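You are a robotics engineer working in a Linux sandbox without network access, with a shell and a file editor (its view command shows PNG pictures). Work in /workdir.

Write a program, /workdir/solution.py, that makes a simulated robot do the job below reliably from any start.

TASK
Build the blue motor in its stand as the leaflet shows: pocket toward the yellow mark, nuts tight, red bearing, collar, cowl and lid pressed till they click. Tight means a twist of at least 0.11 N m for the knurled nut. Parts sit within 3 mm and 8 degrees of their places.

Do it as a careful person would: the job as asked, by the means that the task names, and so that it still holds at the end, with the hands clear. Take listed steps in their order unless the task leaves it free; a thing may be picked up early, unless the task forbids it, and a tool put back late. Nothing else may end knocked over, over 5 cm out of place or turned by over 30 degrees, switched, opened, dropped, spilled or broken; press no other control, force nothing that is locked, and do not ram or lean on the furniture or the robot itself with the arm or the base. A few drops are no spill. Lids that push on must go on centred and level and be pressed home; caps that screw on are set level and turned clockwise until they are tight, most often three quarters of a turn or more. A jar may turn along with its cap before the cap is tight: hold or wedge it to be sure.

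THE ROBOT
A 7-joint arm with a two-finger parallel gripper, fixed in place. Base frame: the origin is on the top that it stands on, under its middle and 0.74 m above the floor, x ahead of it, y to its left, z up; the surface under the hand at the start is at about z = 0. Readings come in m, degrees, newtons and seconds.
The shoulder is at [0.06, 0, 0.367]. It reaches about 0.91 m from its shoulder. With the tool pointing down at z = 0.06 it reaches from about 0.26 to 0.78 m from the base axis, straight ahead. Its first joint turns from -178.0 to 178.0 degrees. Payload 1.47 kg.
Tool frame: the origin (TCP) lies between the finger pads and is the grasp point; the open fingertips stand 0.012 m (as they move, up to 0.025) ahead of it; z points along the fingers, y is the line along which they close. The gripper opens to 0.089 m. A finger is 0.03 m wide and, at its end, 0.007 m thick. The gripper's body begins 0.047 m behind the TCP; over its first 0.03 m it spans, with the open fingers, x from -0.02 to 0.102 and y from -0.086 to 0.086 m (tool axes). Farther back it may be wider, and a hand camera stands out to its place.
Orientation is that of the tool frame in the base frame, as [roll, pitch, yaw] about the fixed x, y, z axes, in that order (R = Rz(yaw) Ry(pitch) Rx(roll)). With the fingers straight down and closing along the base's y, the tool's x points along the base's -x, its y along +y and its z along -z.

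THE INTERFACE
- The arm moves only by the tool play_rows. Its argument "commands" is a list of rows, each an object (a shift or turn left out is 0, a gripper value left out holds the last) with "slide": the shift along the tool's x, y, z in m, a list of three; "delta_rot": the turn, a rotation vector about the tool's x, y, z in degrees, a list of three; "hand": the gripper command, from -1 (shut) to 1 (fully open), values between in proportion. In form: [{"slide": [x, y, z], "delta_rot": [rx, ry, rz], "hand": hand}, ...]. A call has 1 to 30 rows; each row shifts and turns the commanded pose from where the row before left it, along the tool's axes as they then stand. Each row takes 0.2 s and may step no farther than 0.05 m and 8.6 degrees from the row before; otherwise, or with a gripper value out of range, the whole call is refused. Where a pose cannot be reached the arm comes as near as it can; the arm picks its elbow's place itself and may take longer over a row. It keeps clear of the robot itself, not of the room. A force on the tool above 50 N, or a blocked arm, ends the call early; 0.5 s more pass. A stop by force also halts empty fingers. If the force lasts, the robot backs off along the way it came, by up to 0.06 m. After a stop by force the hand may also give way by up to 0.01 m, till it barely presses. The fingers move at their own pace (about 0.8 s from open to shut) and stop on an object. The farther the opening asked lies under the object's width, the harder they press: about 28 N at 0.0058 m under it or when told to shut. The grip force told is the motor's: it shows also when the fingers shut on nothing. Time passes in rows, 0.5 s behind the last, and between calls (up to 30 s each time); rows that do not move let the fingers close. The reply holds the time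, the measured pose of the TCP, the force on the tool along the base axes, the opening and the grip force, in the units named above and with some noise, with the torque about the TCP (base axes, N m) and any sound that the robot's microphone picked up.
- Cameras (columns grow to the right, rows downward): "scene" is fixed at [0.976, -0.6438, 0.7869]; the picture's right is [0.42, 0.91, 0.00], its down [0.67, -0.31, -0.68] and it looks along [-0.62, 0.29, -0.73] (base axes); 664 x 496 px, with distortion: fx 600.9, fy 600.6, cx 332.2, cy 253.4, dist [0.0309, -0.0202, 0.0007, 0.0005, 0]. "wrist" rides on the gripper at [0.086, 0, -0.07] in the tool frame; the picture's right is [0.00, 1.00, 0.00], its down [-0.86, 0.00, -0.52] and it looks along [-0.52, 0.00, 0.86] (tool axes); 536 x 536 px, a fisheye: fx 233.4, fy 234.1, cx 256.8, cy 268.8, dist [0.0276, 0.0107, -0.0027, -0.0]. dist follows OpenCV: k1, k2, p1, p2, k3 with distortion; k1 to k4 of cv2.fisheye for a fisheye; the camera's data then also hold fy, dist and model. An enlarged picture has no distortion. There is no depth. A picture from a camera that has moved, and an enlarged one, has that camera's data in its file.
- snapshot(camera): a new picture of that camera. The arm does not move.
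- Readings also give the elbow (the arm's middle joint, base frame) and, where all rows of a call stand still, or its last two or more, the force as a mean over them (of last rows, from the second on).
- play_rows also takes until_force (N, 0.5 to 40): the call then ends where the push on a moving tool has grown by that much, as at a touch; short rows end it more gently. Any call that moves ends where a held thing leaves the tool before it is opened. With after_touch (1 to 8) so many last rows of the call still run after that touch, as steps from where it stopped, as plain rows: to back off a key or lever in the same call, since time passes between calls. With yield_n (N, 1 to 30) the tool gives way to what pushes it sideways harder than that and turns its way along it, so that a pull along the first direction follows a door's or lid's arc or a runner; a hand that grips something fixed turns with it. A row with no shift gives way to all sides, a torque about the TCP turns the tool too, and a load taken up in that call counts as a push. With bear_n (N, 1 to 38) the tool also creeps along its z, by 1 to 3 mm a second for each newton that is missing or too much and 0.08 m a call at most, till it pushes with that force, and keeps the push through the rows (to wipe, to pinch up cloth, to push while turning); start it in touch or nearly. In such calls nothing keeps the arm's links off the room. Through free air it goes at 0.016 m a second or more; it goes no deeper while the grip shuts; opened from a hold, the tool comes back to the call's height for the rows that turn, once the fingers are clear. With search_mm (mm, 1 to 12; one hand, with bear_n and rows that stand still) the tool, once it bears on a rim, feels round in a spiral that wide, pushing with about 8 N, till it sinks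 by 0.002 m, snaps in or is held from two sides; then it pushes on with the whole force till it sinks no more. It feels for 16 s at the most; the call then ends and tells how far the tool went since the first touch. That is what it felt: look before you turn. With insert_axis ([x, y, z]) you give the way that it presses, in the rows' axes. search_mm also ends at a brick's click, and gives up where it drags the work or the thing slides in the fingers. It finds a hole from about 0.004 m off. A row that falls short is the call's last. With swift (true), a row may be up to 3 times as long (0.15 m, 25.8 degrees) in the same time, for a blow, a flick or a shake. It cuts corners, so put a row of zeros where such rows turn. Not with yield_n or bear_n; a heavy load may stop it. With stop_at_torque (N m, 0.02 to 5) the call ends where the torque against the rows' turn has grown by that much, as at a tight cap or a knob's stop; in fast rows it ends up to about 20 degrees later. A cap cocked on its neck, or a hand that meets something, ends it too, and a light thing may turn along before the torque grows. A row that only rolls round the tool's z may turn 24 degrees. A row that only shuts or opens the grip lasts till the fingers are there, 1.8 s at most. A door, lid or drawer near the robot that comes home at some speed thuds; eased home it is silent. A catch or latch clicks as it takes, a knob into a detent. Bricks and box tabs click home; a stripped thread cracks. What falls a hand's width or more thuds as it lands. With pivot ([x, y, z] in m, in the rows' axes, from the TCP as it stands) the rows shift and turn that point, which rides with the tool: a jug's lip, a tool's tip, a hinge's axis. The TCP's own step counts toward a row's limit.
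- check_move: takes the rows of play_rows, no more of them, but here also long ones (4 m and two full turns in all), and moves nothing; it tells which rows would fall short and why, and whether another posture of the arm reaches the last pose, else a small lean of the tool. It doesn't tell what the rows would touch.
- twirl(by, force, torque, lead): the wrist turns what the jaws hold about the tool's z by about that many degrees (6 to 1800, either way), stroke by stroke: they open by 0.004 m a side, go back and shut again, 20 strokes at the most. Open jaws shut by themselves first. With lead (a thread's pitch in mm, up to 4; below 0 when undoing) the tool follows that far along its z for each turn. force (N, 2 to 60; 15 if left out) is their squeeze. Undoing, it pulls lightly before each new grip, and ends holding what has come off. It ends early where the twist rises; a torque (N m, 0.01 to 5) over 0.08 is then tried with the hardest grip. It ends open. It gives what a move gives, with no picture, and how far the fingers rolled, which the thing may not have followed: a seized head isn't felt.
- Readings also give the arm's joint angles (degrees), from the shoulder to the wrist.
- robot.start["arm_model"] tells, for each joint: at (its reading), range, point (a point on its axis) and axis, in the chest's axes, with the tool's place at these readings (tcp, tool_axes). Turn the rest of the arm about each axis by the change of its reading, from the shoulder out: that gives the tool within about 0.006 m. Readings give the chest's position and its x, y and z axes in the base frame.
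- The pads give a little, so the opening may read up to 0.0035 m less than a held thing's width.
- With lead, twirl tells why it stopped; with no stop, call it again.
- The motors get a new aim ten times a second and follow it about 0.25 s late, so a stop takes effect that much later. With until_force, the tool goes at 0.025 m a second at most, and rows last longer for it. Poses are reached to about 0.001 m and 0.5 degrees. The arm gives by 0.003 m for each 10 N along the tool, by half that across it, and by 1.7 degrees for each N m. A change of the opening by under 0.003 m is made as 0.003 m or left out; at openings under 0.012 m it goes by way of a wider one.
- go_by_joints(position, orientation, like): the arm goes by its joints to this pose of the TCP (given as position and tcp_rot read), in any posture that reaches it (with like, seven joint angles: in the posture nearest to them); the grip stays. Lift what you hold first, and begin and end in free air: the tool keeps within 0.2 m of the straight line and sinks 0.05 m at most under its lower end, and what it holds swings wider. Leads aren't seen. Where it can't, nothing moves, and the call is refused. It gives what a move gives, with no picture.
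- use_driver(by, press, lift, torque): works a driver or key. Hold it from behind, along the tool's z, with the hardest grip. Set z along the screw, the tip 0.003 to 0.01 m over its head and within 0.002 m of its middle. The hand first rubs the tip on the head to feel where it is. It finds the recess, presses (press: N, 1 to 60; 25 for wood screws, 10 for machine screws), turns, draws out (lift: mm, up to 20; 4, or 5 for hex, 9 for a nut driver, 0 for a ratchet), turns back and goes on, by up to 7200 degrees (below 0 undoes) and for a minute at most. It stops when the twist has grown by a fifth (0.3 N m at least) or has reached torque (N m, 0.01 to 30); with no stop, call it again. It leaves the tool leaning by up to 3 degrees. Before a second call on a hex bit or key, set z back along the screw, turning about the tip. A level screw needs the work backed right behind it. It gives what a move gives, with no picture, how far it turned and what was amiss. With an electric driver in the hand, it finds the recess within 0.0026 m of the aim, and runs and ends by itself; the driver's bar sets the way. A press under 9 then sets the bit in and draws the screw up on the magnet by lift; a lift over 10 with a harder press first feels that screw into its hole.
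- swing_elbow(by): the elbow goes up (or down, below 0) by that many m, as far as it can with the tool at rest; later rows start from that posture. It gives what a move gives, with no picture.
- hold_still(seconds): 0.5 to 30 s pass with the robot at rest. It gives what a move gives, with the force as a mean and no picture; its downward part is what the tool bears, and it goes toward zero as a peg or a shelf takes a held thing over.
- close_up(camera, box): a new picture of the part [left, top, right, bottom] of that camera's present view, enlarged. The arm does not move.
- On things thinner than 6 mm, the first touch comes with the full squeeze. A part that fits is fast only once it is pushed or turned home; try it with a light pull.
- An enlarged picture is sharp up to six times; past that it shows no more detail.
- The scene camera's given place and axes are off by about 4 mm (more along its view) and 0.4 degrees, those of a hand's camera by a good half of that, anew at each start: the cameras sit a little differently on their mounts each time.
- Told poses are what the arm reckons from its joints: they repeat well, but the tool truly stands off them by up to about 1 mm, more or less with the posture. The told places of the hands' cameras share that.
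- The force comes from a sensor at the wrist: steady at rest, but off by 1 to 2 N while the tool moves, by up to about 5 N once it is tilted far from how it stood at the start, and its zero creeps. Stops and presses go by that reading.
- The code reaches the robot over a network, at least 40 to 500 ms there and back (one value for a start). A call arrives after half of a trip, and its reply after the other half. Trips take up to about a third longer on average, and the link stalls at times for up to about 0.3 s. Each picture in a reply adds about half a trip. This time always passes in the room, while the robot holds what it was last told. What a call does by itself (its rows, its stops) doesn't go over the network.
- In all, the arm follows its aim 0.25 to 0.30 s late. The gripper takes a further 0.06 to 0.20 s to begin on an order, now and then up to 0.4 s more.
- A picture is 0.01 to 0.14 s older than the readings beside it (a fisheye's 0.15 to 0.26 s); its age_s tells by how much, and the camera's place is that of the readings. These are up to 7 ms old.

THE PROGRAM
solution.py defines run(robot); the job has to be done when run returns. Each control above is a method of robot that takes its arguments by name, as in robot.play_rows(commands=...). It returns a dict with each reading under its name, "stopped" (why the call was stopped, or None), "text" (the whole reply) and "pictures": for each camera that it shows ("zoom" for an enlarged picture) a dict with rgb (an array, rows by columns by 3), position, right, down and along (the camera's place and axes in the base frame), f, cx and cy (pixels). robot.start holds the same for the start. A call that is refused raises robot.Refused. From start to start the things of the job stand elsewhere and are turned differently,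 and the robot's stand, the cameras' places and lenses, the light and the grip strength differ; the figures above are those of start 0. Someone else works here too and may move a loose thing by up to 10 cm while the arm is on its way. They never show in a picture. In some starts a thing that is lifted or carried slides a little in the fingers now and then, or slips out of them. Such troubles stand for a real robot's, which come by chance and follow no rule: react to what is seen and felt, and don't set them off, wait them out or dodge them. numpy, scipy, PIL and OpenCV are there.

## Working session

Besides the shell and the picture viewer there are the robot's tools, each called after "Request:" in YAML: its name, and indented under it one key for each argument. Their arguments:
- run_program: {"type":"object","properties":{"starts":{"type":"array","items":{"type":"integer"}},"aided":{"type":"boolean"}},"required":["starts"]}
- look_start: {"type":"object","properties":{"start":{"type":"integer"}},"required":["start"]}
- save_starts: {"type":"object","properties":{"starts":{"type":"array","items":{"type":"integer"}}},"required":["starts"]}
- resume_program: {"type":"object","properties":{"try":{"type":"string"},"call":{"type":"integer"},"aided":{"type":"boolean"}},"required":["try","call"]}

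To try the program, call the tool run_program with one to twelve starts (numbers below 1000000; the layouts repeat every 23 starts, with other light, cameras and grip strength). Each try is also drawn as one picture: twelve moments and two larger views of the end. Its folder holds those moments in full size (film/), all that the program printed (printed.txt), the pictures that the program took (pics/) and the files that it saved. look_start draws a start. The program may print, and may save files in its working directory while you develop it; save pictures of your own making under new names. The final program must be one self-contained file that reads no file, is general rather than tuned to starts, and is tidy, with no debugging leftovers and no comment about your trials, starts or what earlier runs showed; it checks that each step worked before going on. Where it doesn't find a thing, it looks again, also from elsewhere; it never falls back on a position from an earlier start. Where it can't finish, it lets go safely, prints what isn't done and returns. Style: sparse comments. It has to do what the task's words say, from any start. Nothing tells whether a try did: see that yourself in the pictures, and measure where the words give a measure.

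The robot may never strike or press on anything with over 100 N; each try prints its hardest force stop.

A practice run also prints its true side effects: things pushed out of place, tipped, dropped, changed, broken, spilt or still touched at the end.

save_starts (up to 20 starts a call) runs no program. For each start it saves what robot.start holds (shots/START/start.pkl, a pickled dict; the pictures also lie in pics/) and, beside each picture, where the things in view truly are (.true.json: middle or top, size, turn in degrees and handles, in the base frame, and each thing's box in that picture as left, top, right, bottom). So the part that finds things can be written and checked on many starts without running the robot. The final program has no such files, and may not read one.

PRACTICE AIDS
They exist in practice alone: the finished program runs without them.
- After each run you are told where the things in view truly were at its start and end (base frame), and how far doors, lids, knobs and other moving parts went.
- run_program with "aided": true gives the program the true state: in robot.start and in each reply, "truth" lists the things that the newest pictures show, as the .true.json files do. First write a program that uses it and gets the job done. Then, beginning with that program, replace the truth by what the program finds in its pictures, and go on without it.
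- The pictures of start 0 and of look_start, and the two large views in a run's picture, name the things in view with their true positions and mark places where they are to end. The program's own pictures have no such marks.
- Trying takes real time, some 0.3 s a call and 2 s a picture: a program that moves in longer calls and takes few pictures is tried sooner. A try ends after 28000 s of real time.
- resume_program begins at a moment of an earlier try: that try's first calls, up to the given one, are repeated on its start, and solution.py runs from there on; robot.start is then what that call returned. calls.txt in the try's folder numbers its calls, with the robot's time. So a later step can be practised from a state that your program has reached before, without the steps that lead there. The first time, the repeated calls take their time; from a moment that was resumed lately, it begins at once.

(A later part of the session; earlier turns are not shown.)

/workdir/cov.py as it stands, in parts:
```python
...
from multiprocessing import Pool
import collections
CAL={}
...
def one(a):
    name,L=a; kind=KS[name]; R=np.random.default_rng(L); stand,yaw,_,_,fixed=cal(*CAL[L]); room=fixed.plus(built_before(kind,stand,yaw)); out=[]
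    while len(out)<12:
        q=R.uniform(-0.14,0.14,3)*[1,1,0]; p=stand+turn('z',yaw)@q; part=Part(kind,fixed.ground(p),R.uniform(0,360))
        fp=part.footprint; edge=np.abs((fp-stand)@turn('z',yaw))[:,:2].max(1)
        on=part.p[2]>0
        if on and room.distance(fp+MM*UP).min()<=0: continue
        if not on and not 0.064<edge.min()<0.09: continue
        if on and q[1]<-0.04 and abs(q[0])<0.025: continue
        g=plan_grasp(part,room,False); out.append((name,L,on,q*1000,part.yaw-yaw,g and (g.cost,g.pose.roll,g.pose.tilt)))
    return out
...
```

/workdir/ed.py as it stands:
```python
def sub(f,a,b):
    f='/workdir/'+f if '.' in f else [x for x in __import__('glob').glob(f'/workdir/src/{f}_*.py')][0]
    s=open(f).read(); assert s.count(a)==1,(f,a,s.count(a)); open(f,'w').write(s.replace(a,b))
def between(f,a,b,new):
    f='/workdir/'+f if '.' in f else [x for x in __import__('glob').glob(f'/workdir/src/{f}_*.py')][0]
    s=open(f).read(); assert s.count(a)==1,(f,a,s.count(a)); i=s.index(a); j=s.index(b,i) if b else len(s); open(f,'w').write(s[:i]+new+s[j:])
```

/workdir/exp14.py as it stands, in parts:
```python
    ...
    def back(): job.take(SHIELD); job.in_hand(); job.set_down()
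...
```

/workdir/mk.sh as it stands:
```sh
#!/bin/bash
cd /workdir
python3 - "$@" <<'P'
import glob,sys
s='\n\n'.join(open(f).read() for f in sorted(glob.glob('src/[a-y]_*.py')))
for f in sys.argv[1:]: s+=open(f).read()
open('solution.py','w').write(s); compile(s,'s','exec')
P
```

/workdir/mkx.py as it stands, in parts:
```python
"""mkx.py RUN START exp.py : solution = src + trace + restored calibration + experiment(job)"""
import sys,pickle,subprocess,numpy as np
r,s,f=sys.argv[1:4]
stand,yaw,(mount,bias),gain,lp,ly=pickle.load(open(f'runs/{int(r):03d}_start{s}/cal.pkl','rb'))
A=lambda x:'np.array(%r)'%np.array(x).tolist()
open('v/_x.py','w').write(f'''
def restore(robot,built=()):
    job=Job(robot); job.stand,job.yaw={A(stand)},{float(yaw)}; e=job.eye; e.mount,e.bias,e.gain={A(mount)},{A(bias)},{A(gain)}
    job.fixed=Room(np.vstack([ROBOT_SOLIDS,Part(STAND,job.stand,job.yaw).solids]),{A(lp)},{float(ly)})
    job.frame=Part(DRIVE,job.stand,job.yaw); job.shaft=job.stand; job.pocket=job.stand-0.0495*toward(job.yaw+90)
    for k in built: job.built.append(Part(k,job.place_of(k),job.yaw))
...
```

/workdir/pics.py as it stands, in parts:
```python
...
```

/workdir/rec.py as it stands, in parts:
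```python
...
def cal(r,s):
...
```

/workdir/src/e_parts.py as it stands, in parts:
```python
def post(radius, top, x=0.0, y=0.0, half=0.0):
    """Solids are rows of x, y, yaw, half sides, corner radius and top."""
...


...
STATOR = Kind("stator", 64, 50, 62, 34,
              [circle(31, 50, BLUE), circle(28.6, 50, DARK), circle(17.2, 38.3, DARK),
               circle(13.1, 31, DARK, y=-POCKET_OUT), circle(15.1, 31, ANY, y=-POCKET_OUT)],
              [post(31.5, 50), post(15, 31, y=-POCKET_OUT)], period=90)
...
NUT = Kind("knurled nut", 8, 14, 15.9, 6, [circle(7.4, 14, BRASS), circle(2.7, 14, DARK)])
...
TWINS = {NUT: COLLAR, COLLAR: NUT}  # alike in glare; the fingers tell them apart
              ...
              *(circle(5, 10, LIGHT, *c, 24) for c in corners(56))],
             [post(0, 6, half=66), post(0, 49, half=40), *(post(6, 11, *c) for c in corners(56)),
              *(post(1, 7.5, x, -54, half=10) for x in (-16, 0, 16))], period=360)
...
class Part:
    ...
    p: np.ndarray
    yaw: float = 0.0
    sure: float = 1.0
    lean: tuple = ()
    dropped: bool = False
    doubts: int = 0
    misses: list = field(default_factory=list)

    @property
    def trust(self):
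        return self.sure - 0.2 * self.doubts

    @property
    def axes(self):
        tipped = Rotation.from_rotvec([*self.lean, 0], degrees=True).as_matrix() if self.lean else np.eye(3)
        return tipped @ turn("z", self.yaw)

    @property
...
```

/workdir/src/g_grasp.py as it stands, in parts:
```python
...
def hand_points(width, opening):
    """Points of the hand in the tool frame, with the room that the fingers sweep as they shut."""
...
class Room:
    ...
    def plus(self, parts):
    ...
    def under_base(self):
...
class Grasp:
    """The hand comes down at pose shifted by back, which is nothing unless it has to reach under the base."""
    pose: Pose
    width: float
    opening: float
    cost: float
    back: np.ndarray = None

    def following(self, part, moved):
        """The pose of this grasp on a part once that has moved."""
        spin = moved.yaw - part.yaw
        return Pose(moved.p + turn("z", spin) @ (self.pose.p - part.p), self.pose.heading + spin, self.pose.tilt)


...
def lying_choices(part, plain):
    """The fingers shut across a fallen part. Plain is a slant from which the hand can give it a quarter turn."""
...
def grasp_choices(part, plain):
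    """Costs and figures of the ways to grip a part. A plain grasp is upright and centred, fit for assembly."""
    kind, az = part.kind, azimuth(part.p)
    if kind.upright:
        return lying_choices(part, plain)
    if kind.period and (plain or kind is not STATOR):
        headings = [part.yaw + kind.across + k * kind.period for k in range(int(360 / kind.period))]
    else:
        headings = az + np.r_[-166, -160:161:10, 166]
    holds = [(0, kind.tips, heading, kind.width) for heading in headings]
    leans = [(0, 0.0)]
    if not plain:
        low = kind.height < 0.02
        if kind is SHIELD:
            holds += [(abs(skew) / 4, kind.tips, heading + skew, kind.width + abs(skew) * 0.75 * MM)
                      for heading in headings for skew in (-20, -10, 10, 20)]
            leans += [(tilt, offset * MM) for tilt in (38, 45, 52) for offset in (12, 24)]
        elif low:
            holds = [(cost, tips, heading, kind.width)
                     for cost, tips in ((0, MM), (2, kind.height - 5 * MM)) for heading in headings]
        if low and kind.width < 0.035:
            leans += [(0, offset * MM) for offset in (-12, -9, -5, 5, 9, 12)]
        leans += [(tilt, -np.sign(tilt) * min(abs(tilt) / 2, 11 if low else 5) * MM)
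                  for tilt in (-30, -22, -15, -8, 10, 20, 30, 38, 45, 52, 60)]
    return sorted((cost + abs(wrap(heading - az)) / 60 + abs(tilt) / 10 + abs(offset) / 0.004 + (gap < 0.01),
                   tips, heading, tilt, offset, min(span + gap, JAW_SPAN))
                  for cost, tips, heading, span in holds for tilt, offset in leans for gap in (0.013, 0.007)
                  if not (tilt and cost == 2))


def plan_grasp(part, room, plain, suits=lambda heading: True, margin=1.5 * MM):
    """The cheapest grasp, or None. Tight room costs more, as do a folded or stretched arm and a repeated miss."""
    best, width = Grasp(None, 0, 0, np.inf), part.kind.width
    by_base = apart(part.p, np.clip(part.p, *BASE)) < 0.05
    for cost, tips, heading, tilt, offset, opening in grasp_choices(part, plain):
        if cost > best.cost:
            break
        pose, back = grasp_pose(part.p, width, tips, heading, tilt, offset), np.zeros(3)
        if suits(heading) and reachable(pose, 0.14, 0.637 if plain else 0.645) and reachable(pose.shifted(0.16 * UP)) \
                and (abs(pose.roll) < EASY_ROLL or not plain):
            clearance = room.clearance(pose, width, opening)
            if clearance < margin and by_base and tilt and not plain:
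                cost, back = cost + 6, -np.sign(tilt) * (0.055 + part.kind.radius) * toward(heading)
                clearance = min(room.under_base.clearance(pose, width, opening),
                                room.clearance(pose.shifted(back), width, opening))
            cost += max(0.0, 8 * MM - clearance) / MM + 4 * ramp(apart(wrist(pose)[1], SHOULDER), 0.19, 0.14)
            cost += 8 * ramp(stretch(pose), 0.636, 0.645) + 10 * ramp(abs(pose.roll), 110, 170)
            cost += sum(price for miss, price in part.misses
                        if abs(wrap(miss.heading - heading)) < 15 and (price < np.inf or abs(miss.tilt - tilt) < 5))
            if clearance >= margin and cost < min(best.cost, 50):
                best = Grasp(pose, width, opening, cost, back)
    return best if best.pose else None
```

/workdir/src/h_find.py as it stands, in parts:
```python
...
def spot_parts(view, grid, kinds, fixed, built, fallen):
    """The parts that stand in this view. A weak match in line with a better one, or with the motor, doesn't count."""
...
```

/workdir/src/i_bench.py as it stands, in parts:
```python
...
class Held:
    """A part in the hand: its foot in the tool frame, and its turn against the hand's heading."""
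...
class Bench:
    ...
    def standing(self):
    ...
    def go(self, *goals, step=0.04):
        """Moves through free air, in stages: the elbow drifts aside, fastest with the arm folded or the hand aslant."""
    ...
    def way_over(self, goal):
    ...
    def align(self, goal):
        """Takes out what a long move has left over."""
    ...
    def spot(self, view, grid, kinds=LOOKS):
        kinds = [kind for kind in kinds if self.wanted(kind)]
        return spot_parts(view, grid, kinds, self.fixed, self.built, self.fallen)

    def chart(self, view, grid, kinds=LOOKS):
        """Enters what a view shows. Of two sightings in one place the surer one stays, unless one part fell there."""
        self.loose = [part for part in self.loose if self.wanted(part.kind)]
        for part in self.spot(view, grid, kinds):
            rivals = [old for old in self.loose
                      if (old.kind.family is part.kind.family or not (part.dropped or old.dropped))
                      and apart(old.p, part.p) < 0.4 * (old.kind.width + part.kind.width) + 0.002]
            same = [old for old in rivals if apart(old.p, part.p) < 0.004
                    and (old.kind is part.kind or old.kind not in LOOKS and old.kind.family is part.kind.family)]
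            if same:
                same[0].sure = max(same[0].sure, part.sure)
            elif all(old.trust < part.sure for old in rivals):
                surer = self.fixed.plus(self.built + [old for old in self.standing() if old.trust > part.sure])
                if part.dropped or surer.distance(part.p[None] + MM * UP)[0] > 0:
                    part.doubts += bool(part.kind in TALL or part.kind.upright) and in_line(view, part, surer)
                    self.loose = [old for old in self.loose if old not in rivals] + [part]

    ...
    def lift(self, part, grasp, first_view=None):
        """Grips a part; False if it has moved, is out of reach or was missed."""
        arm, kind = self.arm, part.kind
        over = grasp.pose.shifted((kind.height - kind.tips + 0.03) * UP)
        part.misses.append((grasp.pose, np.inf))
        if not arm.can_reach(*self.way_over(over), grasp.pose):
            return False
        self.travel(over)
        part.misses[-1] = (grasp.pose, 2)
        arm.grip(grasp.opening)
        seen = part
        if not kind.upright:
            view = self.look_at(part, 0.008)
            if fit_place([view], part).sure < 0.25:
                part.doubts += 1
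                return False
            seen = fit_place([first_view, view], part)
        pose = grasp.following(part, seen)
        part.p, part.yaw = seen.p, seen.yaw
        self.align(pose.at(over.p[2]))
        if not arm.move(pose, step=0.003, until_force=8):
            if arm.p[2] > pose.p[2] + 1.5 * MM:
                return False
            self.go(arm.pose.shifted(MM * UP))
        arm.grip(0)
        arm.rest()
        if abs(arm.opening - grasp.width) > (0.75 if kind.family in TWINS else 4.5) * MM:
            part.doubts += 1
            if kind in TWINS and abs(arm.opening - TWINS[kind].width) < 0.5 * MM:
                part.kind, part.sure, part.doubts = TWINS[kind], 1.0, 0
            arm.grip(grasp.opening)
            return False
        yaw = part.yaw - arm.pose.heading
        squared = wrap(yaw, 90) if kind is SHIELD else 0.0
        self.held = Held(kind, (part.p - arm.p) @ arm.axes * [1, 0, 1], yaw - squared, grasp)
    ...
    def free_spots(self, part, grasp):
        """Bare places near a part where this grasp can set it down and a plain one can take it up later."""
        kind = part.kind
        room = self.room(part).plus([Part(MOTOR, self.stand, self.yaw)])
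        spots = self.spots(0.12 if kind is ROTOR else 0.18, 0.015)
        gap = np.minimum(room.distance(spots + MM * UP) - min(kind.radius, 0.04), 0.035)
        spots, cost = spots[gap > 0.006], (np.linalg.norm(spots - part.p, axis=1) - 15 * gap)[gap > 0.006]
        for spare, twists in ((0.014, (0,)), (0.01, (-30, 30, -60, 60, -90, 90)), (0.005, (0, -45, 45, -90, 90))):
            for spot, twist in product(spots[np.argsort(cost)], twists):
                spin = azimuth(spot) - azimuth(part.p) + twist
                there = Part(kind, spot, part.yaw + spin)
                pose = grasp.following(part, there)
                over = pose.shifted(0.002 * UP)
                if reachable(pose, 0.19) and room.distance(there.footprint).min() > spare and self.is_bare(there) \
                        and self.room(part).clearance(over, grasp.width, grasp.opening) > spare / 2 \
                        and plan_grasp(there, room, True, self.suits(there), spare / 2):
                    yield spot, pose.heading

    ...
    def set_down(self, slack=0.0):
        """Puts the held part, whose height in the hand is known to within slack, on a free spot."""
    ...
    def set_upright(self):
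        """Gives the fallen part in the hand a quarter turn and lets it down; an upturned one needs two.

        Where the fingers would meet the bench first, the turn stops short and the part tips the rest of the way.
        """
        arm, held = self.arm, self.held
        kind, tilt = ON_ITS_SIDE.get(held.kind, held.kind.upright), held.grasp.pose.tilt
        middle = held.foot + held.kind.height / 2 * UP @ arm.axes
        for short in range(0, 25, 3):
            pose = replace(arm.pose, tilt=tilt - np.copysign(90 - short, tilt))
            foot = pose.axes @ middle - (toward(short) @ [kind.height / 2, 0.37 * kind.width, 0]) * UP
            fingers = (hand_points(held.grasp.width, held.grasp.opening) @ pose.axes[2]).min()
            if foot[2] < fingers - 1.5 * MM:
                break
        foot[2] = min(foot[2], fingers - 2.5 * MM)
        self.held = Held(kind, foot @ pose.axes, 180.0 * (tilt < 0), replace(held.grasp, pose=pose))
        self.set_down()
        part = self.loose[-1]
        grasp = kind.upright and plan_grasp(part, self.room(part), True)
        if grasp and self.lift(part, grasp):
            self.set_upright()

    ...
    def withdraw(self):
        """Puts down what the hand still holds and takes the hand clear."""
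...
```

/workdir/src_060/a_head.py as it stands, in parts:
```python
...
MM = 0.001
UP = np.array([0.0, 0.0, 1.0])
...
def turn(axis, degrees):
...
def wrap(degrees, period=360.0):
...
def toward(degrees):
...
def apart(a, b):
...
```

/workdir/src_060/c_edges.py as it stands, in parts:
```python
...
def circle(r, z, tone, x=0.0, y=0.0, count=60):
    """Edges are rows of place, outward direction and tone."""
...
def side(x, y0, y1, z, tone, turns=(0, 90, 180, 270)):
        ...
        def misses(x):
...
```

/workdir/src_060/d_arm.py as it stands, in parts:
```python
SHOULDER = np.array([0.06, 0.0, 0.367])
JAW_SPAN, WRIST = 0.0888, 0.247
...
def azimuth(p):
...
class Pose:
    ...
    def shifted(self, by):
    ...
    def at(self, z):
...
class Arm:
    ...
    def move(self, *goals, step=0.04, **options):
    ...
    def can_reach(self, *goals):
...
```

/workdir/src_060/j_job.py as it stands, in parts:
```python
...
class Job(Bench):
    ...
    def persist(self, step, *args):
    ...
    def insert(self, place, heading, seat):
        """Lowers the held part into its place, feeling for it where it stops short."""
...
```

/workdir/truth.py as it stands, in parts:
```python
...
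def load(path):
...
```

```bash
cd /workdir && cat ed.py | head -30; cat > v/e1.py <<'E'
from ed import *
sub('i','return spot_parts(view, grid, kinds, self.fixed, self.built, self.fallen)','return spot_parts(view, grid, kinds, self.fixed.under_base, self.built, self.fallen)')
sub('i','''                surer = self.fixed.plus(self.built + [old for old in self.standing() if old.trust > part.sure])
''','''                surer = self.fixed.under_base.plus(self.built + [p for p in self.standing() if p.trust > part.sure])
''')
sub('i','''        over = grasp.pose.shifted((kind.height - kind.tips + 0.03) * UP)
        part.misses.append((grasp.pose, np.inf))
        if not arm.can_reach(*self.way_over(over), grasp.pose):''','''        over = grasp.pose.shifted(grasp.back + (kind.height - kind.tips + 0.03) * UP)
        part.misses.append((grasp.pose, np.inf))
        if not arm.can_reach(*self.way_over(over), grasp.pose.shifted(grasp.back), grasp.pose):''')
sub('i','''        self.align(pose.at(over.p[2]))
        if not arm.move(pose, step=0.003, until_force=8):
''','''        self.align(pose.shifted(grasp.back).at(over.p[2]))
        gripped = self.shut_on(part, replace(grasp, pose=pose))
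        if grasp.back.any():
            self.go(pose.shifted(grasp.back).at(arm.p[2] + 2 * MM), step=0.005)
        return gripped

    def shut_on(self, part, grasp):
        arm, kind, pose = self.arm, part.kind, grasp.pose
        if not arm.move(pose.shifted(grasp.back), pose, step=0.003, until_force=8):
''')
sub('g','''    back: np.ndarray = None
''','''    back: np.ndarray
''')
sub('g','Grasp(None, 0, 0, np.inf), part','Grasp(None, 0, 0, np.inf, None), part')
E
PYTHONPATH=. python3 v/e1.py && ./mk.sh trace.py && cat rec.py | head -40; sed -i 's/Pool(8)/Pool(2)/' cov.py
```

```text
def sub(f,a,b):
    f='/workdir/'+f if '.' in f else [x for x in __import__('glob').glob(f'/workdir/src/{f}_*.py')][0]
    s=open(f).read(); assert s.count(a)==1,(f,a,s.count(a)); open(f,'w').write(s.replace(a,b))
def between(f,a,b,new):
    f='/workdir/'+f if '.' in f else [x for x in __import__('glob').glob(f'/workdir/src/{f}_*.py')][0]
    s=open(f).read(); assert s.count(a)==1,(f,a,s.count(a)); i=s.index(a); j=s.index(b,i) if b else len(s); open(f,'w').write(s[:i]+new+s[j:])
from dev import *
import pics,re
def cal(r,s):
    stand,yaw,mount,gain,lp,ly=pickle.load(open(f'runs/{r:03d}_start{s}/cal.pkl','rb'))
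    return stand,yaw,mount,gain,Room(np.vstack([ROBOT_SOLIDS,Part(STAND,stand,yaw).solids]),lp,ly)
def view(r,s,c):
    stand,yaw,(mount,bias),gain,_=cal(r,s)
    pic=load(pics.zooms(f'runs/{r:03d}_start{s}')[c])
    return View(pic,gain,-bias)
def world(r,s,q):
    stand,yaw=cal(r,s)[:2]; return stand+turn('z',yaw)@(np.array(q,float)*MM)
def wides(run):
    calls=[l.split() for l in open(f'{run}/calls.txt')]; n=[int(c[0]) for c in calls if c[3]=='snapshot']
    fs=sorted(glob.glob(f'{run}/pics/*wrist.png'),key=lambda f:int(re.findall(r'(\d+)_wrist',f)[0]))
    return dict(zip(n[::-1],fs[::-1]))
CAMAX=np.array([[0,1,0],[-0.857,0,-0.515],[-0.515,0,0.857]]).T
def sweeps(r,s,upto=3):
    run=f'runs/{r:03d}_start{s}'; stand,yaw,(mount,bias),gain,_=cal(r,s); Z=pics.zooms(run); Wd=wides(run)
    for l in [l for l in open(run+'/log.txt') if '] sweep' in l][:upto]:
        m=re.match(r'\[(\d+)\] sweep \[([^\]]*)\]',l); c=int(m[1]); mid=world(r,s,m[2].split())
        w=load(Wd[c]); hand=camera_axes(w)@CAMAX.T; err=mount@hand.T-bias; vs=[]; k=c-1
        while k in Z: vs.append(View(load(Z[k]),gain,err)); k-=1
        hx,hy=(0.16,0.235) if len(vs)>4 else (0.14,0.14)
        yield stitched([View(w,gain,err),*sorted(vs,key=lambda v:v.picture['f'])],Grid(mid,hx+0.06,hy+0.06,0.5*MM,yaw)),Grid(mid,hx+0.04,hy+0.03,MM,yaw)
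```

```bash
cd /workdir && export OMP_NUM_THREADS=1 && time timeout 550 python3 cov.py spacer lnut
```

```text
spacer bench 10/216 plate 56/60 | lnut bench 79/221 plate 54/55 | 
real	1m27.954s
user	2m35.791s
sys	0m17.574s
```

```bash
cd /workdir && cat > covv.py <<'E'
import pickle,numpy as np,cv2,sys
O=pickle.load(open('v/cov.pkl','rb')); names=list(dict.fromkeys(x[0] for x in O)); ims=[]
for n in names:
    im=np.full((560,560,3),255,np.uint8); P=lambda x,y:(int(280+2*x),int(280-2*y))
    for h in (40,66): cv2.rectangle(im,P(-h,-h),P(h,h),(0,0,0))
    cv2.circle(im,P(0,-49.5),30,(255,0,0))
    for x in O:
        if x[0]!=n: continue
        c=(0,0,255) if x[5] is None else (0,160,0); q=x[3]
        cv2.circle(im,P(*q[:2]),4,c,-1)
        if n[0]=='l' and n!='lid': cv2.line(im,P(*q[:2]),P(q[0]+7*np.cos(np.radians(x[4])),q[1]+7*np.sin(np.radians(x[4]))),c,1)
    cv2.putText(im,n,(5,20),0,0.7,(0,0,0)); ims.append(im)
while len(ims)>3 and len(ims)%3: ims.append(ims[0]*0)
cv2.imwrite('v/a.png',np.vstack([np.hstack(ims[k:k+3]) for k in range(0,len(ims),3)]))
E
python3 covv.py; python3 - <<'E'
import sys; sys.path.insert(0,'/workdir')
from cov import *
for L,(r,s) in sorted(CAL.items()):
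    st,yaw,_,_,f=cal(r,s); print(L,st[:2].round(2),'r %.2f'%apart(st,SHOULDER),'yaw %.0f az %.0f'%(yaw,azimuth(st)),'leaflet',((f.leaflet-st)@turn('z',yaw)*1000).round()[:2])
E
```

```text
0 [ 0.4  -0.23] r 0.41 yaw 0 az -34 leaflet [-42. 233.]
1 [0.44 0.27] r 0.47 yaw 45 az 35 leaflet [-14. 246.]
2 [0.55 0.13] r 0.51 yaw -0 az 14 leaflet [-16. 216.]
3 [ 0.16 -0.41] r 0.42 yaw -45 az -76 leaflet [-22. 262.]
4 [0.37 0.34] r 0.46 yaw 45 az 47 leaflet [  3. 246.]
5 [ 0.45 -0.23] r 0.45 yaw -0 az -30 leaflet [ 94. 212.]
6 [0.37 0.19] r 0.37 yaw 45 az 32 leaflet [ 64. 208.]
7 [ 0.45 -0.12] r 0.41 yaw -0 az -18 leaflet [-60. 246.]
8 [0.44 0.34] r 0.51 yaw 45 az 41 leaflet [  9. 243.]
9 [ 0.5  -0.12] r 0.46 yaw 0 az -16 leaflet [ 20. 226.]
10 [ 0.34 -0.3 ] r 0.41 yaw -45 az -47 leaflet [ 62. 242.]
11 [0.55 0.03] r 0.49 yaw -0 az 3 leaflet [ 99. 212.]
12 [0.3  0.48] r 0.53 yaw 45 az 63 leaflet [-122.  221.]
13 [ 0.45 -0.18] r 0.43 yaw -0 az -24 leaflet [ 78. 220.]
14 [ 0.45 -0.13] r 0.41 yaw -0 az -18 leaflet [-44. 212.]
15 [ 0.45 -0.22] r 0.45 yaw -0 az -30 leaflet [ 17. 240.]
16 [ 0.45 -0.13] r 0.41 yaw -0 az -18 leaflet [ 57. 233.]
17 [0.3  0.34] r 0.41 yaw 45 az 54 leaflet [-101.  246.]
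18 [0.23 0.41] r 0.44 yaw 45 az 67 leaflet [ 71. 247.]
19 [0.51 0.34] r 0.56 yaw 45 az 37 leaflet [-100.  218.]
20 [ 0.5  -0.02] r 0.44 yaw 0 az -3 leaflet [-58. 247.]
21 [ 0.34 -0.37] r 0.46 yaw -45 az -53 leaflet [ 35. 239.]
22 [0.37 0.34] r 0.46 yaw 45 az 47 leaflet [ 44. 213.]
```

View /workdir/v/a.png

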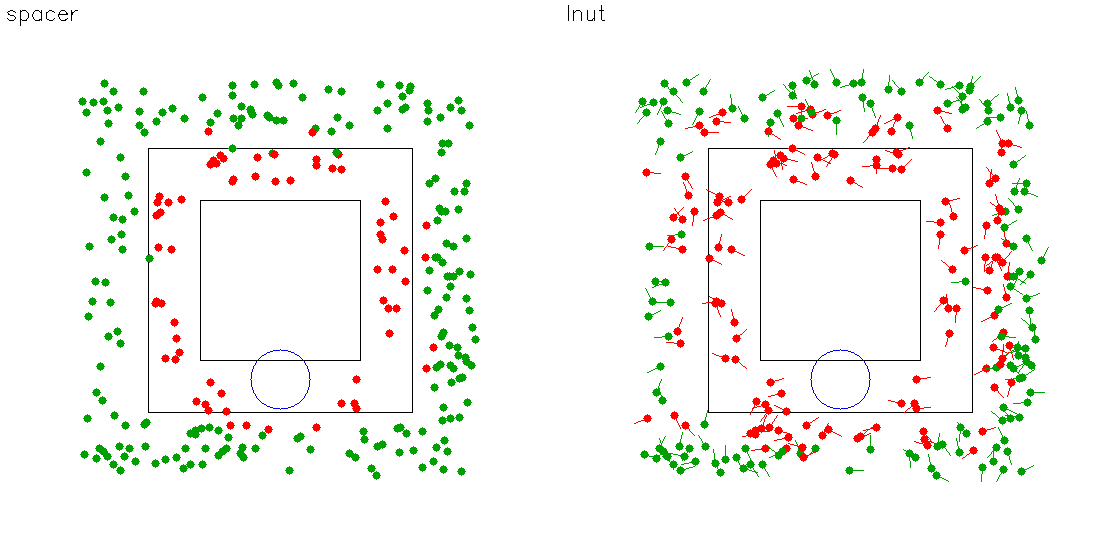

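```bash
cd /workdir && cat > v/e1.py <<'E'
from ed import *
sub('e','[post(0, 6, half=66), post(0, 49, half=40)','[post(0, 5, half=66), post(0, 49, half=40)')
sub('g','''    if kind.upright:
        return lying_choices(part, plain)
    if kind.period and (plain or kind is not STATOR):
''','''    if kind.upright and (plain or kind.upright is not NUT):
        return lying_choices(part, plain)
    if kind.period and (plain or kind.family not in (STATOR, NUT)):
''')
sub('g','''            holds = [(cost, tips, heading, kind.width)
                     for cost, tips in ((0, MM), (2, kind.height - 5 * MM)) for heading in headings]
''','''            levels = [(0, MM), (2, 4 * MM if kind.upright else kind.height - 5 * MM)]
            holds = [(cost + part.skew(heading) / 12, tips, heading, kind.width)
                     for cost, tips in levels for heading in headings]
''')
sub('g','''for gap in (0.013, 0.007)
                  if not (tilt and cost == 2))''','''for gap in (0.013, 0.007)
                  if not (tilt and kind.height < 0.02 and tips > MM))''')
sub('e','''    @property
    def under_foot(self):''','''    def skew(self, heading):
        """How far a hand with this heading is from shutting squarely across a part that lies on its side."""
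        return abs(wrap(heading - self.yaw, 180)) if self.kind.upright and self.kind.period else 0.0

    @property
    def under_foot(self):''')
sub('i','''> (0.75 if kind.family in TWINS else 4.5) * MM:''','''> (0.75 if kind.family in TWINS and part.skew(pose.heading) < 8 else 4.5) * MM:''')
E
PYTHONPATH=. python3 v/e1.py && ./mk.sh trace.py && export OMP_NUM_THREADS=1 && time timeout 550 python3 cov.py spacer lnut && python3 covv.py
```

```text
spacer bench 8/216 plate 52/60 | lnut bench 7/221 plate 48/55 | 
real	3m7.962s
user	5m21.632s
sys	0m41.344s
```

View /workdir/v/a.png

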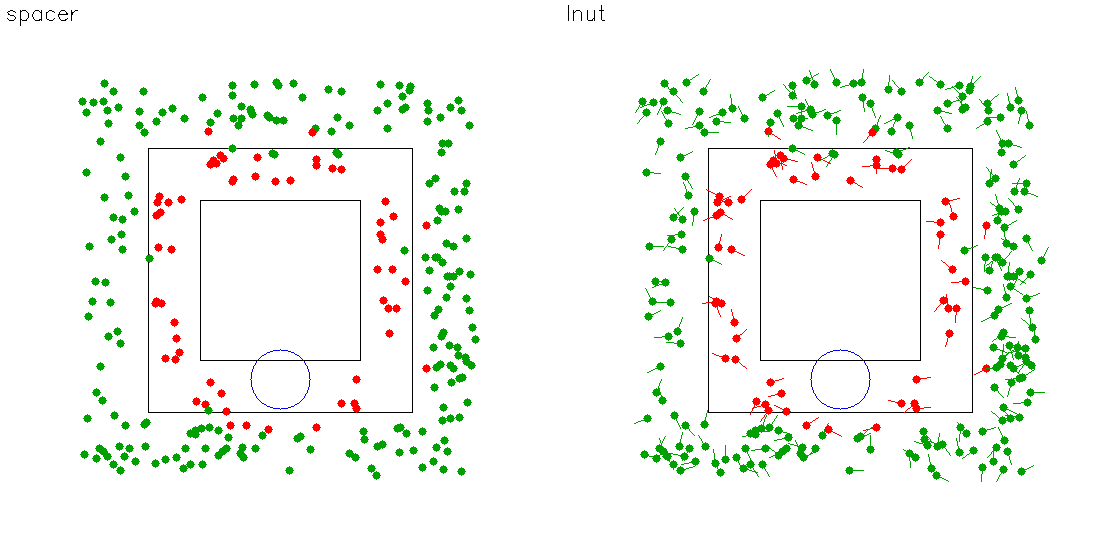

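```bash
cd /workdir && cat sl.py; ls runs | sed 's/_start.*//' | sort | uniq -c | tail -32 | tr '\n' ' '; for r in 036 040 041 044 051 055 060; do python3 sl.py $r 2>/dev/null | cut -c1-170; done | head -90
```

```text
import re,glob,sys,collections,numpy as np
out=collections.defaultdict(list)
for f in sorted(glob.glob('runs/0[4-9][0-9]_start*/log.txt')):
    if int(f[5:8])<int(sys.argv[1]): continue
    L=open(f).read().split('\n')
    for i,l in enumerate(L):
        m=re.match(r"\[(\d+)\] TROUBLE Slipped\('(.*?)'\) (.*?) \[(.*?)\]",l)
        if m:
            a=next((x for x in L[i:] if '] after' in x),'')
            t=re.search(r'TRUE \[(.*?)\].*tilt(\d+)',a)
            p=np.array(m[4].split(),float)
            out[m[3]].append(('N' if m[2]!='test' else 't')+'%d/%d>%s'%(np.hypot(*p[:2]),p[2]-90*(m[2]=='test'),t[2]+('F' if float(t[1].split()[2])<-50 else '') if t else '?'))
for k,v in out.items(): print(k,' '.join(sorted(v)))
      1 026      12 027       1 028       1 029       7 030       1 034       1 035       1 036       1 037      12 038       1 039       1 040       1 041       1 042       1 043      12 044       1 045       1 046      12 047      12 048       1 049       1 050      12 051      12 052       4 053       4 054      12 055       1 056       1 057      12 058       6 059      12 060 capacitor N123/158>? N123/24>0 N133/35>90 t131/45>90 t132/55>0 t138/40>90 t146/35>0 t153/23>0 t155/9>90
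knurled nut N102/65>180 N145/21>90 N149/154>0 N154/25>90 N171/25>? N204/25>90 N75/153>? N85/152>180 t108/64>0 t109/153>90 t110/153>90 t117/66>90 t118/24>180 t119/154>56 t
fan N120/132>0 N188/34>? N210/25>0 t122/153>0 t136/24>0 t152/24>0 t309/24>0 t311/40>180 t320/56>180 t64/153>0 t98/152>0
collar N114/25>0 N183/24>0 N202/24>180 N52/144>0 t102/25>0 t107/151>180 t109/39>180 t120/152>180 t128/38>180 t130/39>0 t133/124>0F t153/123>90 t175/23>0
fan end shield N150/152>0 N155/81>0 N174/11>22 N182/24>0 N225/23>0 N240/25>0 N242/34>22 N254/27>180 N275/25>0 N280/39>0 N297/44>180 t123/102>0 t127/189>174 t134/54>0 t140
rotor N106/84>90 N120/47>90 N123/81>0 N234/66>90 t110/133>0 t113/133>0 t123/120>0 t126/64>0 t183/38>0 t188/133>0 t98/133>0 t99/133>0
drive end shield N130/27>0 N134/65>0 N143/25>0 N175/47>0 N227/24>9 N296/25>0 N72/65>93 N95/65>0 t10/54>0 t10/54>0 t10/54>6 t108/64>0 t11/-28>6 t11/54>6 t124/64>5 t145/64>
stator N114/135>0 N160/134>0 N207/25>0 N282/57>0 t121/135>0 t138/145>0 t144/134>0 t151/64>0 t152/34>0 t169/95>0 t172/35>0 t206/24>0 t86/134>180 t88/134>0
spacer N120/81>0 N133/108>0 N160/24>0 N181/25>0 N61/153>? t123/25>0 t124/139>0 t124/65>180 t130/25>0 t150/53>0 t151/153>0 t74/153>180
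lid N114/157>180 N121/25>180 N135/85>0 N211/24>0 t110/34>0
green bearing N113/153>0 N133/154>0 t107/153>180 t107/154>180 t117/34>0 t134/124>0 t134/50>0
cowl N123/110>? N123/83>? t112/152>0 t124/80>0 t148/24>0 t160/25>0 t179/23>0 t192/23>0
red bearing N106/134>? N121/47>0 t110/133>0 t111/133>0 t113/119>0 t211/24>0 t254/24>0 t94/133>0
capacitor N123/158>? N123/24>0 N133/35>90 t131/45>90 t132/55>0 t138/40>90 t146/35>0 t153/23>0 t155/9>90
knurled nut N102/65>180 N145/21>90 N149/154>0 N154/25>90 N171/25>? N204/25>90 N75/153>? N85/152>180 t108/64>0 t109/153>90 t110/153>90 t117/66>90 t118/24>180 t119/154>56 t
fan N120/132>0 N188/34>? N210/25>0 t122/153>0 t136/24>0 t152/24>0 t309/24>0 t311/40>180 t320/56>180 t64/153>0 t98/152>0
collar N114/25>0 N183/24>0 N202/24>180 N52/144>0 t102/25>0 t107/151>180 t109/39>180 t120/152>180 t128/38>180 t130/39>0 t133/124>0F t153/123>90 t175/23>0
fan end shield N150/152>0 N155/81>0 N174/11>22 N182/24>0 N225/23>0 N240/25>0 N242/34>22 N254/27>180 N275/25>0 N280/39>0 N297/44>180 t123/102>0 t127/189>174 t134/54>0 t140
rotor N106/84>90 N120/47>90 N123/81>0 N234/66>90 t110/133>0 t113/133>0 t123/120>0 t126/64>0 t183/38>0 t188/133>0 t98/133>0 t99/133>0
drive end shield N130/27>0 N134/65>0 N143/25>0 N175/47>0 N227/24>9 N296/25>0 N72/65>93 N95/65>0 t10/54>0 t10/54>0 t10/54>6 t108/64>0 t11/-28>6 t11/54>6 t124/64>5 t145/64>
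stator N114/135>0 N160/134>0 N207/25>0 N282/57>0 t121/135>0 t138/145>0 t144/134>0 t151/64>0 t152/34>0 t169/95>0 t172/35>0 t206/24>0 t86/134>180 t88/134>0
spacer N120/81>0 N133/108>0 N160/24>0 N181/25>0 N61/153>? t123/25>0 t124/139>0 t124/65>180 t130/25>0 t150/53>0 t151/153>0 t74/153>180
lid N114/157>180 N121/25>180 N135/85>0 N211/24>0 t110/34>0
green bearing N113/153>0 N133/154>0 t107/153>180 t107/154>180 t117/34>0 t134/124>0 t134/50>0
cowl N123/110>? N123/83>? t112/152>0 t124/80>0 t148/24>0 t160/25>0 t179/23>0 t192/23>0
red bearing N106/134>? N121/47>0 t110/133>0 t111/133>0 t113/119>0 t211/24>0 t254/24>0 t94/133>0
capacitor N123/158>? N123/24>0 N133/35>90 t131/45>90 t132/55>0 t138/40>90 t146/35>0 t153/23>0 t155/9>90
knurled nut N102/65>180 N145/21>90 N149/154>0 N154/25>90 N171/25>? N204/25>90 N75/153>? N85/152>180 t108/64>0 t109/153>90 t110/153>90 t117/66>90 t118/24>180 t119/154>56 t
fan N120/132>0 N188/34>? N210/25>0 t122/153>0 t136/24>0 t152/24>0 t309/24>0 t311/40>180 t320/56>180 t64/153>0 t98/152>0
collar N114/25>0 N183/24>0 N202/24>180 N52/144>0 t102/25>0 t107/151>180 t109/39>180 t120/152>180 t128/38>180 t130/39>0 t133/124>0F t153/123>90 t175/23>0
fan end shield N150/152>0 N155/81>0 N174/11>22 N182/24>0 N225/23>0 N240/25>0 N242/34>22 N254/27>180 N275/25>0 N280/39>0 N297/44>180 t123/102>0 t127/189>174 t134/54>0 t140
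rotor N106/84>90 N120/47>90 N123/81>0 N234/66>90 t110/133>0 t113/133>0 t123/120>0 t126/64>0 t183/38>0 t188/133>0 t98/133>0 t99/133>0
drive end shield N130/27>0 N134/65>0 N143/25>0 N175/47>0 N227/24>9 N296/25>0 N72/65>93 N95/65>0 t10/54>0 t10/54>0 t10/54>6 t108/64>0 t11/-28>6 t11/54>6 t124/64>5 t145/64>
stator N114/135>0 N160/134>0 N207/25>0 N282/57>0 t121/135>0 t138/145>0 t144/134>0 t151/64>0 t152/34>0 t169/95>0 t172/35>0 t206/24>0 t86/134>180 t88/134>0
spacer N120/81>0 N133/108>0 N160/24>0 N181/25>0 N61/153>? t123/25>0 t124/139>0 t124/65>180 t130/25>0 t150/53>0 t151/153>0 t74/153>180
lid N114/157>180 N121/25>180 N135/85>0 N211/24>0 t110/34>0
green bearing N113/153>0 N133/154>0 t107/153>180 t107/154>180 t117/34>0 t134/124>0 t134/50>0
cowl N123/110>? N123/83>? t112/152>0 t124/80>0 t148/24>0 t160/25>0 t179/23>0 t192/23>0
red bearing N106/134>? N121/47>0 t110/133>0 t111/133>0 t113/119>0 t211/24>0 t254/24>0 t94/133>0
fan N120/132>0 N188/34>? N210/25>0 t122/153>0 t136/24>0 t152/24>0 t309/24>0 t311/40>180 t320/56>180 t64/153>0 t98/152>0
collar N114/25>0 N183/24>0 N202/24>180 N52/144>0 t102/25>0 t107/151>180 t109/39>180 t120/152>180 t128/38>180 t130/39>0 t133/124>0F t153/123>90 t175/23>0
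fan end shield N150/152>0 N155/81>0 N174/11>22 N182/24>0 N225/23>0 N240/25>0 N242/34>22 N254/27>180 N275/25>0 N280/39>0 N297/44>180 t123/102>0 t127/189>174 t134/54>0 t140
rotor N106/84>90 N120/47>90 N123/81>0 N234/66>90 t110/133>0 t113/133>0 t123/120>0 t126/64>0 t183/38>0 t188/133>0 t98/133>0 t99/133>0
drive end shield N130/27>0 N134/65>0 N143/25>0 N175/47>0 N227/24>9 N296/25>0 N72/65>93 N95/65>0 t10/54>0 t10/54>0 t10/54>6 t108/64>0 t11/-28>6 t11/54>6 t124/64>5 t145/64>
stator N114/135>0 N160/134>0 N207/25>0 N282/57>0 t121/135>0 t138/145>0 t144/134>0 t151/64>0 t152/34>0 t169/95>0 t172/35>0 t206/24>0 t86/134>180 t88/134>0
spacer N120/81>0 N133/108>0 N160/24>0 N181/25>0 N61/153>? t123/25>0 t124/139>0 t124/65>180 t130/25>0 t150/53>0 t151/153>0 t74/153>180
lid N114/157>180 N121/25>180 N135/85>0 N211/24>0 t110/34>0
green bearing N113/153>0 N133/154>0 t107/153>180 t107/154>180 t117/34>0 t134/124>0 t134/50>0
knurled nut N102/65>180 N145/21>90 N149/154>0 N154/25>90 N171/25>? N204/25>90 N75/153>? N85/152>180 t108/64>0 t109/153>90 t110/153>90 t117/66>90 t118/24>180 t119/154>56 t
cowl N123/110>? N123/83>? t112/152>0 t124/80>0 t148/24>0 t160/25>0 t179/23>0 t192/23>0
capacitor N123/158>? N123/24>0 N133/35>90 t131/45>90 t132/55>0 t138/40>90 t146/35>0 t153/23>0
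red bearing N106/134>? N121/47>0 t110/133>0 t111/133>0 t113/119>0 t211/24>0 t254/24>0 t94/133>0
drive end shield N134/65>0 N143/25>0 N175/47>0 N72/65>93 N95/65>0 t10/54>0 t10/54>0 t10/54>6 t11/-28>6 t11/54>6 t147/65>0 t160/65>0 t47/65>93 t50/64>77 t52/64>5 t55/66>93
rotor N120/47>90 N123/81>0 N234/66>90 t110/133>0 t123/120>0 t183/38>0 t98/133>0 t99/133>0
spacer N133/108>0 N61/153>? t123/25>0
knurled nut N145/21>90 N149/154>0 N154/25>90 N171/25>? N204/25>90 N75/153>? N85/152>180 t109/153>90 t117/66>90 t118/24>180 t123/24>90 t123/25>155 t147/23>90 t175/25>0 t35
green bearing N113/153>0 N133/154>0 t117/34>0 t134/124>0 t134/50>0
fan N120/132>0 N188/34>? t152/24>0 t309/24>0 t311/40>180 t320/56>180 t98/152>0
collar N114/25>0 N202/24>180 t107/151>180 t130/39>0 t133/124>0F t175/23>0
capacitor N123/158>? N123/24>0 N133/35>90 t131/45>90 t138/40>90 t153/23>0
lid N114/157>180 N121/25>180 N135/85>0 N211/24>0
red bearing N106/134>? N121/47>0 t254/24>0
fan end shield N150/152>0 N155/81>0 N182/24>0 N225/23>0 N254/27>180 N280/39>0 N297/44>180 t127/189>174 t134/54>0 t161/53>0
stator N114/135>0 N207/25>0 N282/57>0 t172/35>0 t206/24>0
cowl N123/110>? N123/83>? t124/80>0 t148/24>0 t192/23>0
drive end shield N134/65>0 N72/65>93 N95/65>0 t10/54>0 t10/54>0 t10/54>6 t11/-28>6 t11/54>6 t160/65>0 t47/65>93 t50/64>77 t52/64>5 t55/66>93
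stator N114/135>0 N207/25>0 N282/57>0 t206/24>0
capacitor N123/158>? N123/24>0 N133/35>90 t131/45>90 t153/23>0
lid N135/85>0 N211/24>0
green bearing N113/153>0
rotor t110/133>0 t123/120>0 t99/133>0
knurled nut N154/25>90 N171/25>? N75/153>? t109/153>90 t117/66>90 t123/24>90 t354/24>0
collar t107/151>180 t130/39>0 t133/124>0F t175/23>0
spacer N61/153>? t123/25>0
red bearing N106/134>? t254/24>0
fan end shield N150/152>0 N155/81>0 N182/24>0 N225/23>0 N254/27>180 N280/39>0 N297/44>180 t127/189>174 t161/53>0
fan N120/132>0 N188/34>?
cowl N123/110>? N123/83>? t124/80>0 t148/24>0 t192/23>0
cowl N123/110>? N123/83>?
knurled nut N171/25>? N75/153>?
spacer N61/153>?
red bearing N106/134>?
fan N188/34>?
capacitor N123/158>?
```

```bash
cd /workdir && cat > v/e1.py <<'E'
from ed import *
between('g','''    return sorted((cost + abs(wrap(heading - az)) / 60 + abs(tilt) / 10 + abs(offset)''','''def plan_grasp(''','''    ways = [(*hold, *lean) for hold in holds for lean in leans if not (lean[0] and low and hold[1] > MM)]
    if low and part.p[2] > 0:  # on the stand's plate: the pads' lower corners hang over its edge
        ways += [(4, (4 + 27.5 * np.sin(np.radians(tilt))) * MM, heading, kind.width, tilt, -12 * MM)
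                 for heading in headings for tilt in (-7, -11, -15, -19)]
    return sorted((cost + abs(wrap(heading - az)) / 60 + abs(tilt) / 10 + abs(offset) / 0.004 + (gap < 0.01),
                   tips, heading, tilt, offset, min(span + gap, JAW_SPAN))
                  for cost, tips, heading, span, tilt, offset in ways for gap in (0.013, 0.007))


''')
sub('g','''    leans = [(0, 0.0)]
    if not plain:
        low = kind.height < 0.02
''','''    leans, low = [(0, 0.0)], kind.height < 0.02 and not plain
    if not plain:
''')
E
PYTHONPATH=. python3 v/e1.py && ./mk.sh trace.py && sed -i 's/while len(out)<12:/while len(out)<int(os.environ.get("N",12)):/; s/^        on=part.p\[2\]>0/        on=part.p[2]>0\n        if os.environ.get("PLATE") and not on: continue/; s/^import collections/import collections,os/' cov.py && export OMP_NUM_THREADS=1 && time N=4 PLATE=1 timeout 550 python3 cov.py spacer lnut collar && python3 covv.py
```

```text
spacer bench 0/0 plate 24/92 | lnut bench 0/0 plate 30/92 | collar bench 0/0 plate 53/92 | 
real	2m47.886s
user	5m2.506s
sys	0m19.388s
```

View /workdir/v/a.png

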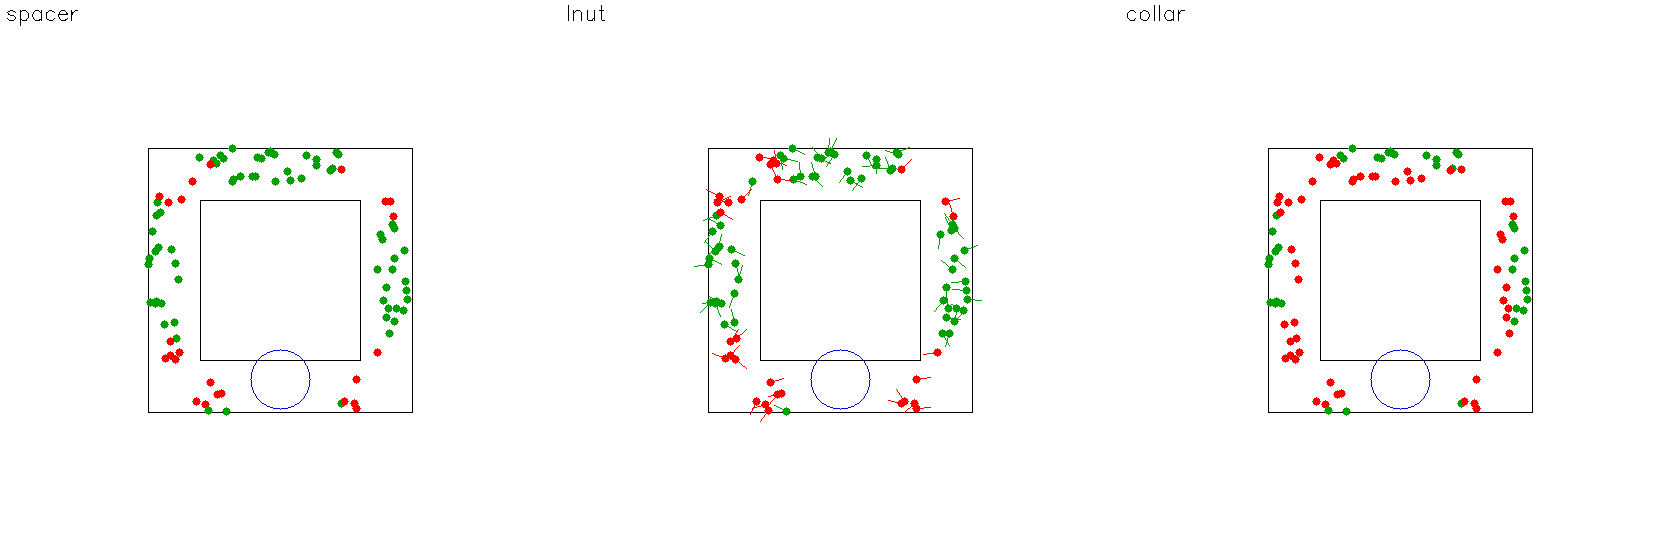

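```bash
cd /workdir && cat > v/e1.py <<'E'
from ed import *
sub('g','''    def following(self, part, moved):''','''    @property
    def depth(self):
        """How far the hand reaches below the TCP."""
        return -(hand_points(self.width, self.opening) @ self.pose.axes[2]).min()

    def following(self, part, moved):''')
sub('i','over = pose.shifted(0.002 * UP)','over = pose.at(max(pose.p[2], grasp.depth) + 0.002)')
between('i','''            pose = replace(arm.pose, tilt=tilt - np.copysign(90 - short, tilt))''','''        self.set_down()
        part = self.loose[-1]''','''            grasp = replace(held.grasp, pose=replace(arm.pose, tilt=tilt - np.copysign(90 - short, tilt)))
            foot = grasp.pose.axes @ middle - (toward(short) @ [kind.height / 2, 0.37 * kind.width, 0]) * UP
            if -foot[2] > grasp.depth + 1.5 * MM:
                break
        foot[2] = min(foot[2], -grasp.depth - 2.5 * MM)
        self.held = Held(kind, foot @ grasp.pose.axes, 180.0 * (tilt < 0), grasp)
''')
E
PYTHONPATH=. python3 v/e1.py && ./mk.sh trace.py; ls exp*.py | tr '\n' ' '; cat exp14.py | head -30; for s in 1004 1005 1006; do grep -n -A3 TROUBLE runs/060_start$s/log.txt | cut -c1-150 | head -5; done
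```

```text
exp1.py exp10.py exp11.py exp12.py exp13.py exp14.py exp2.py exp3.py exp4.py exp5.py exp6.py exp7.py exp8.py exp9.py 

def drop_at(job,off,z):
    h=job.heading_for(job.held.kind)
    job.carry(job.holding_at(at_height(job.stand+off,max(z,job.hover())),h)); a=job.arm
    a.move(job.holding_at(at_height(job.stand+off,z),h),step=0.005,until_force=5)
    a.holding=0; a.grip(JAW_SPAN); a.rest(1.0); a.move(a.pose.shifted(0.09*UP)); a.grip(0)
    raise Slipped('test')
def build(job):
    job.find_stand(); job.frame=Part(DRIVE,job.stand,job.yaw); job.survey(); job.persist(job.clear_stand)
    R=np.random.default_rng(int(job.stand[0]*1e7))
    def flip():
        job.take(SHIELD); job.set_down(); part=job.loose[-1]; job.measure(part)
        job.fallen.add(SHIELD); part.kind=UPTURNED[SHIELD]
        g=plan_grasp(part,job.room(part),True)
        if g and job.lift(part,g): job.set_upright()
        else: log('no flip')
    job.persist(flip)
    def back(): job.take(SHIELD); job.in_hand(); job.set_down()
    job.persist(back)
    E=[(R.uniform(0.045,0.06)*toward(job.yaw+R.choice([0,180])+R.uniform(-20,20)),0.065),(0.011*toward(R.uniform(0,360)),0.055)]
    def step():
        if E: job.take(DRIVE); drop_at(job,*E.pop(0))
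        job.put_in(DRIVE)
    job.persist(step); job.finish(job.built[-1])
def build2(s):
    try: build(s)
    except Exception: traceback.print_exc(file=LOG); raise
Job.build=build2
107:[467] TROUBLE Slipped('a part slipped out of the fingers') knurled nut [  14.9 -171.    25.2]
108-[477] sweep [  14.9 -171.     0. ]
109-[477] after 
110-[482] measure knurled nut LYING 136 [  34.5 -190.4    0. ] 0.86  extra: []
66:[328] TROUBLE Slipped('a part slipped out of the fingers') spacer [-61.7   0.3 153.4]
67-[338] sweep [-61.7   0.3   0. ]
68-[338] after 
69-[343] measure spacer [-74.8  14.4   0. ] 0.90  extra: [('space', 0.62, [22.0, -55.0]), ('space', 0.61, [41.0, 38.0])]
```

```bash
cd /workdir && cat > exp15.py <<'E'
def experiment(robot):
    job=restore(robot,BUILT); job.go(job.arm.pose.at(0.3)); job.fallen|=set(FALLEN)
    job.persist(job.survey)
    for kind in TODO:
        job.persist(job.put_in,kind); job.persist(job.finish,job.built[-1])
    job.withdraw()
E
grep -c "DONE knurled" runs/060_start1004/log.txt; grep "DONE" runs/060_start1004/log.txt | tail -3; grep -n "MISS" runs/060_start1006/log.txt | head -3 | cut -c1-150
(echo "BUILT=KINDS[:7]; FALLEN=[NUT]; TODO=[NUT]*4"; cat exp15.py) > v/x15.py; python3 mkx.py 60 1004 v/x15.py
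```

```text
1
[329] DONE green bearing t 439 shaft [-0.8 -0.6  0. ]
[386] DONE fan end shield t 516 shaft [-0.6 -0.4  0. ]
[450] DONE knurled nut t 754 shaft [-0.6 -0.4  0. ]
28:[174] measure MISS red bearing [-132.2   15.1    0. ] 0.00  extra: []
```

```bash
cd /workdir && (echo "BUILT=KINDS[:8]; FALLEN=[NUT]; TODO=[NUT]*3"; cat exp15.py) > v/x15.py; python3 mkx.py 60 1004 v/x15.py; sed -n 24,29p runs/060_start1006/log.txt | cut -c1-150
```

```text
[152]   locate drive end shield [ 0.1 -0.  40. ] yaw 0.1 q 1.00 
[152] DONE drive end shield t 250 shaft 
[158] measure red bearing [-132.2   15.1    0. ] 1.00  extra: []
[166] lift FAIL red bearing [-132.2   15.1    0. ] cost 0.2 tilt 0 roll 10 w 38.8 None 2
[174] measure MISS red bearing [-132.2   15.1    0. ] 0.00  extra: []
[182] sweep [-132.2   15.1    0. ]
```

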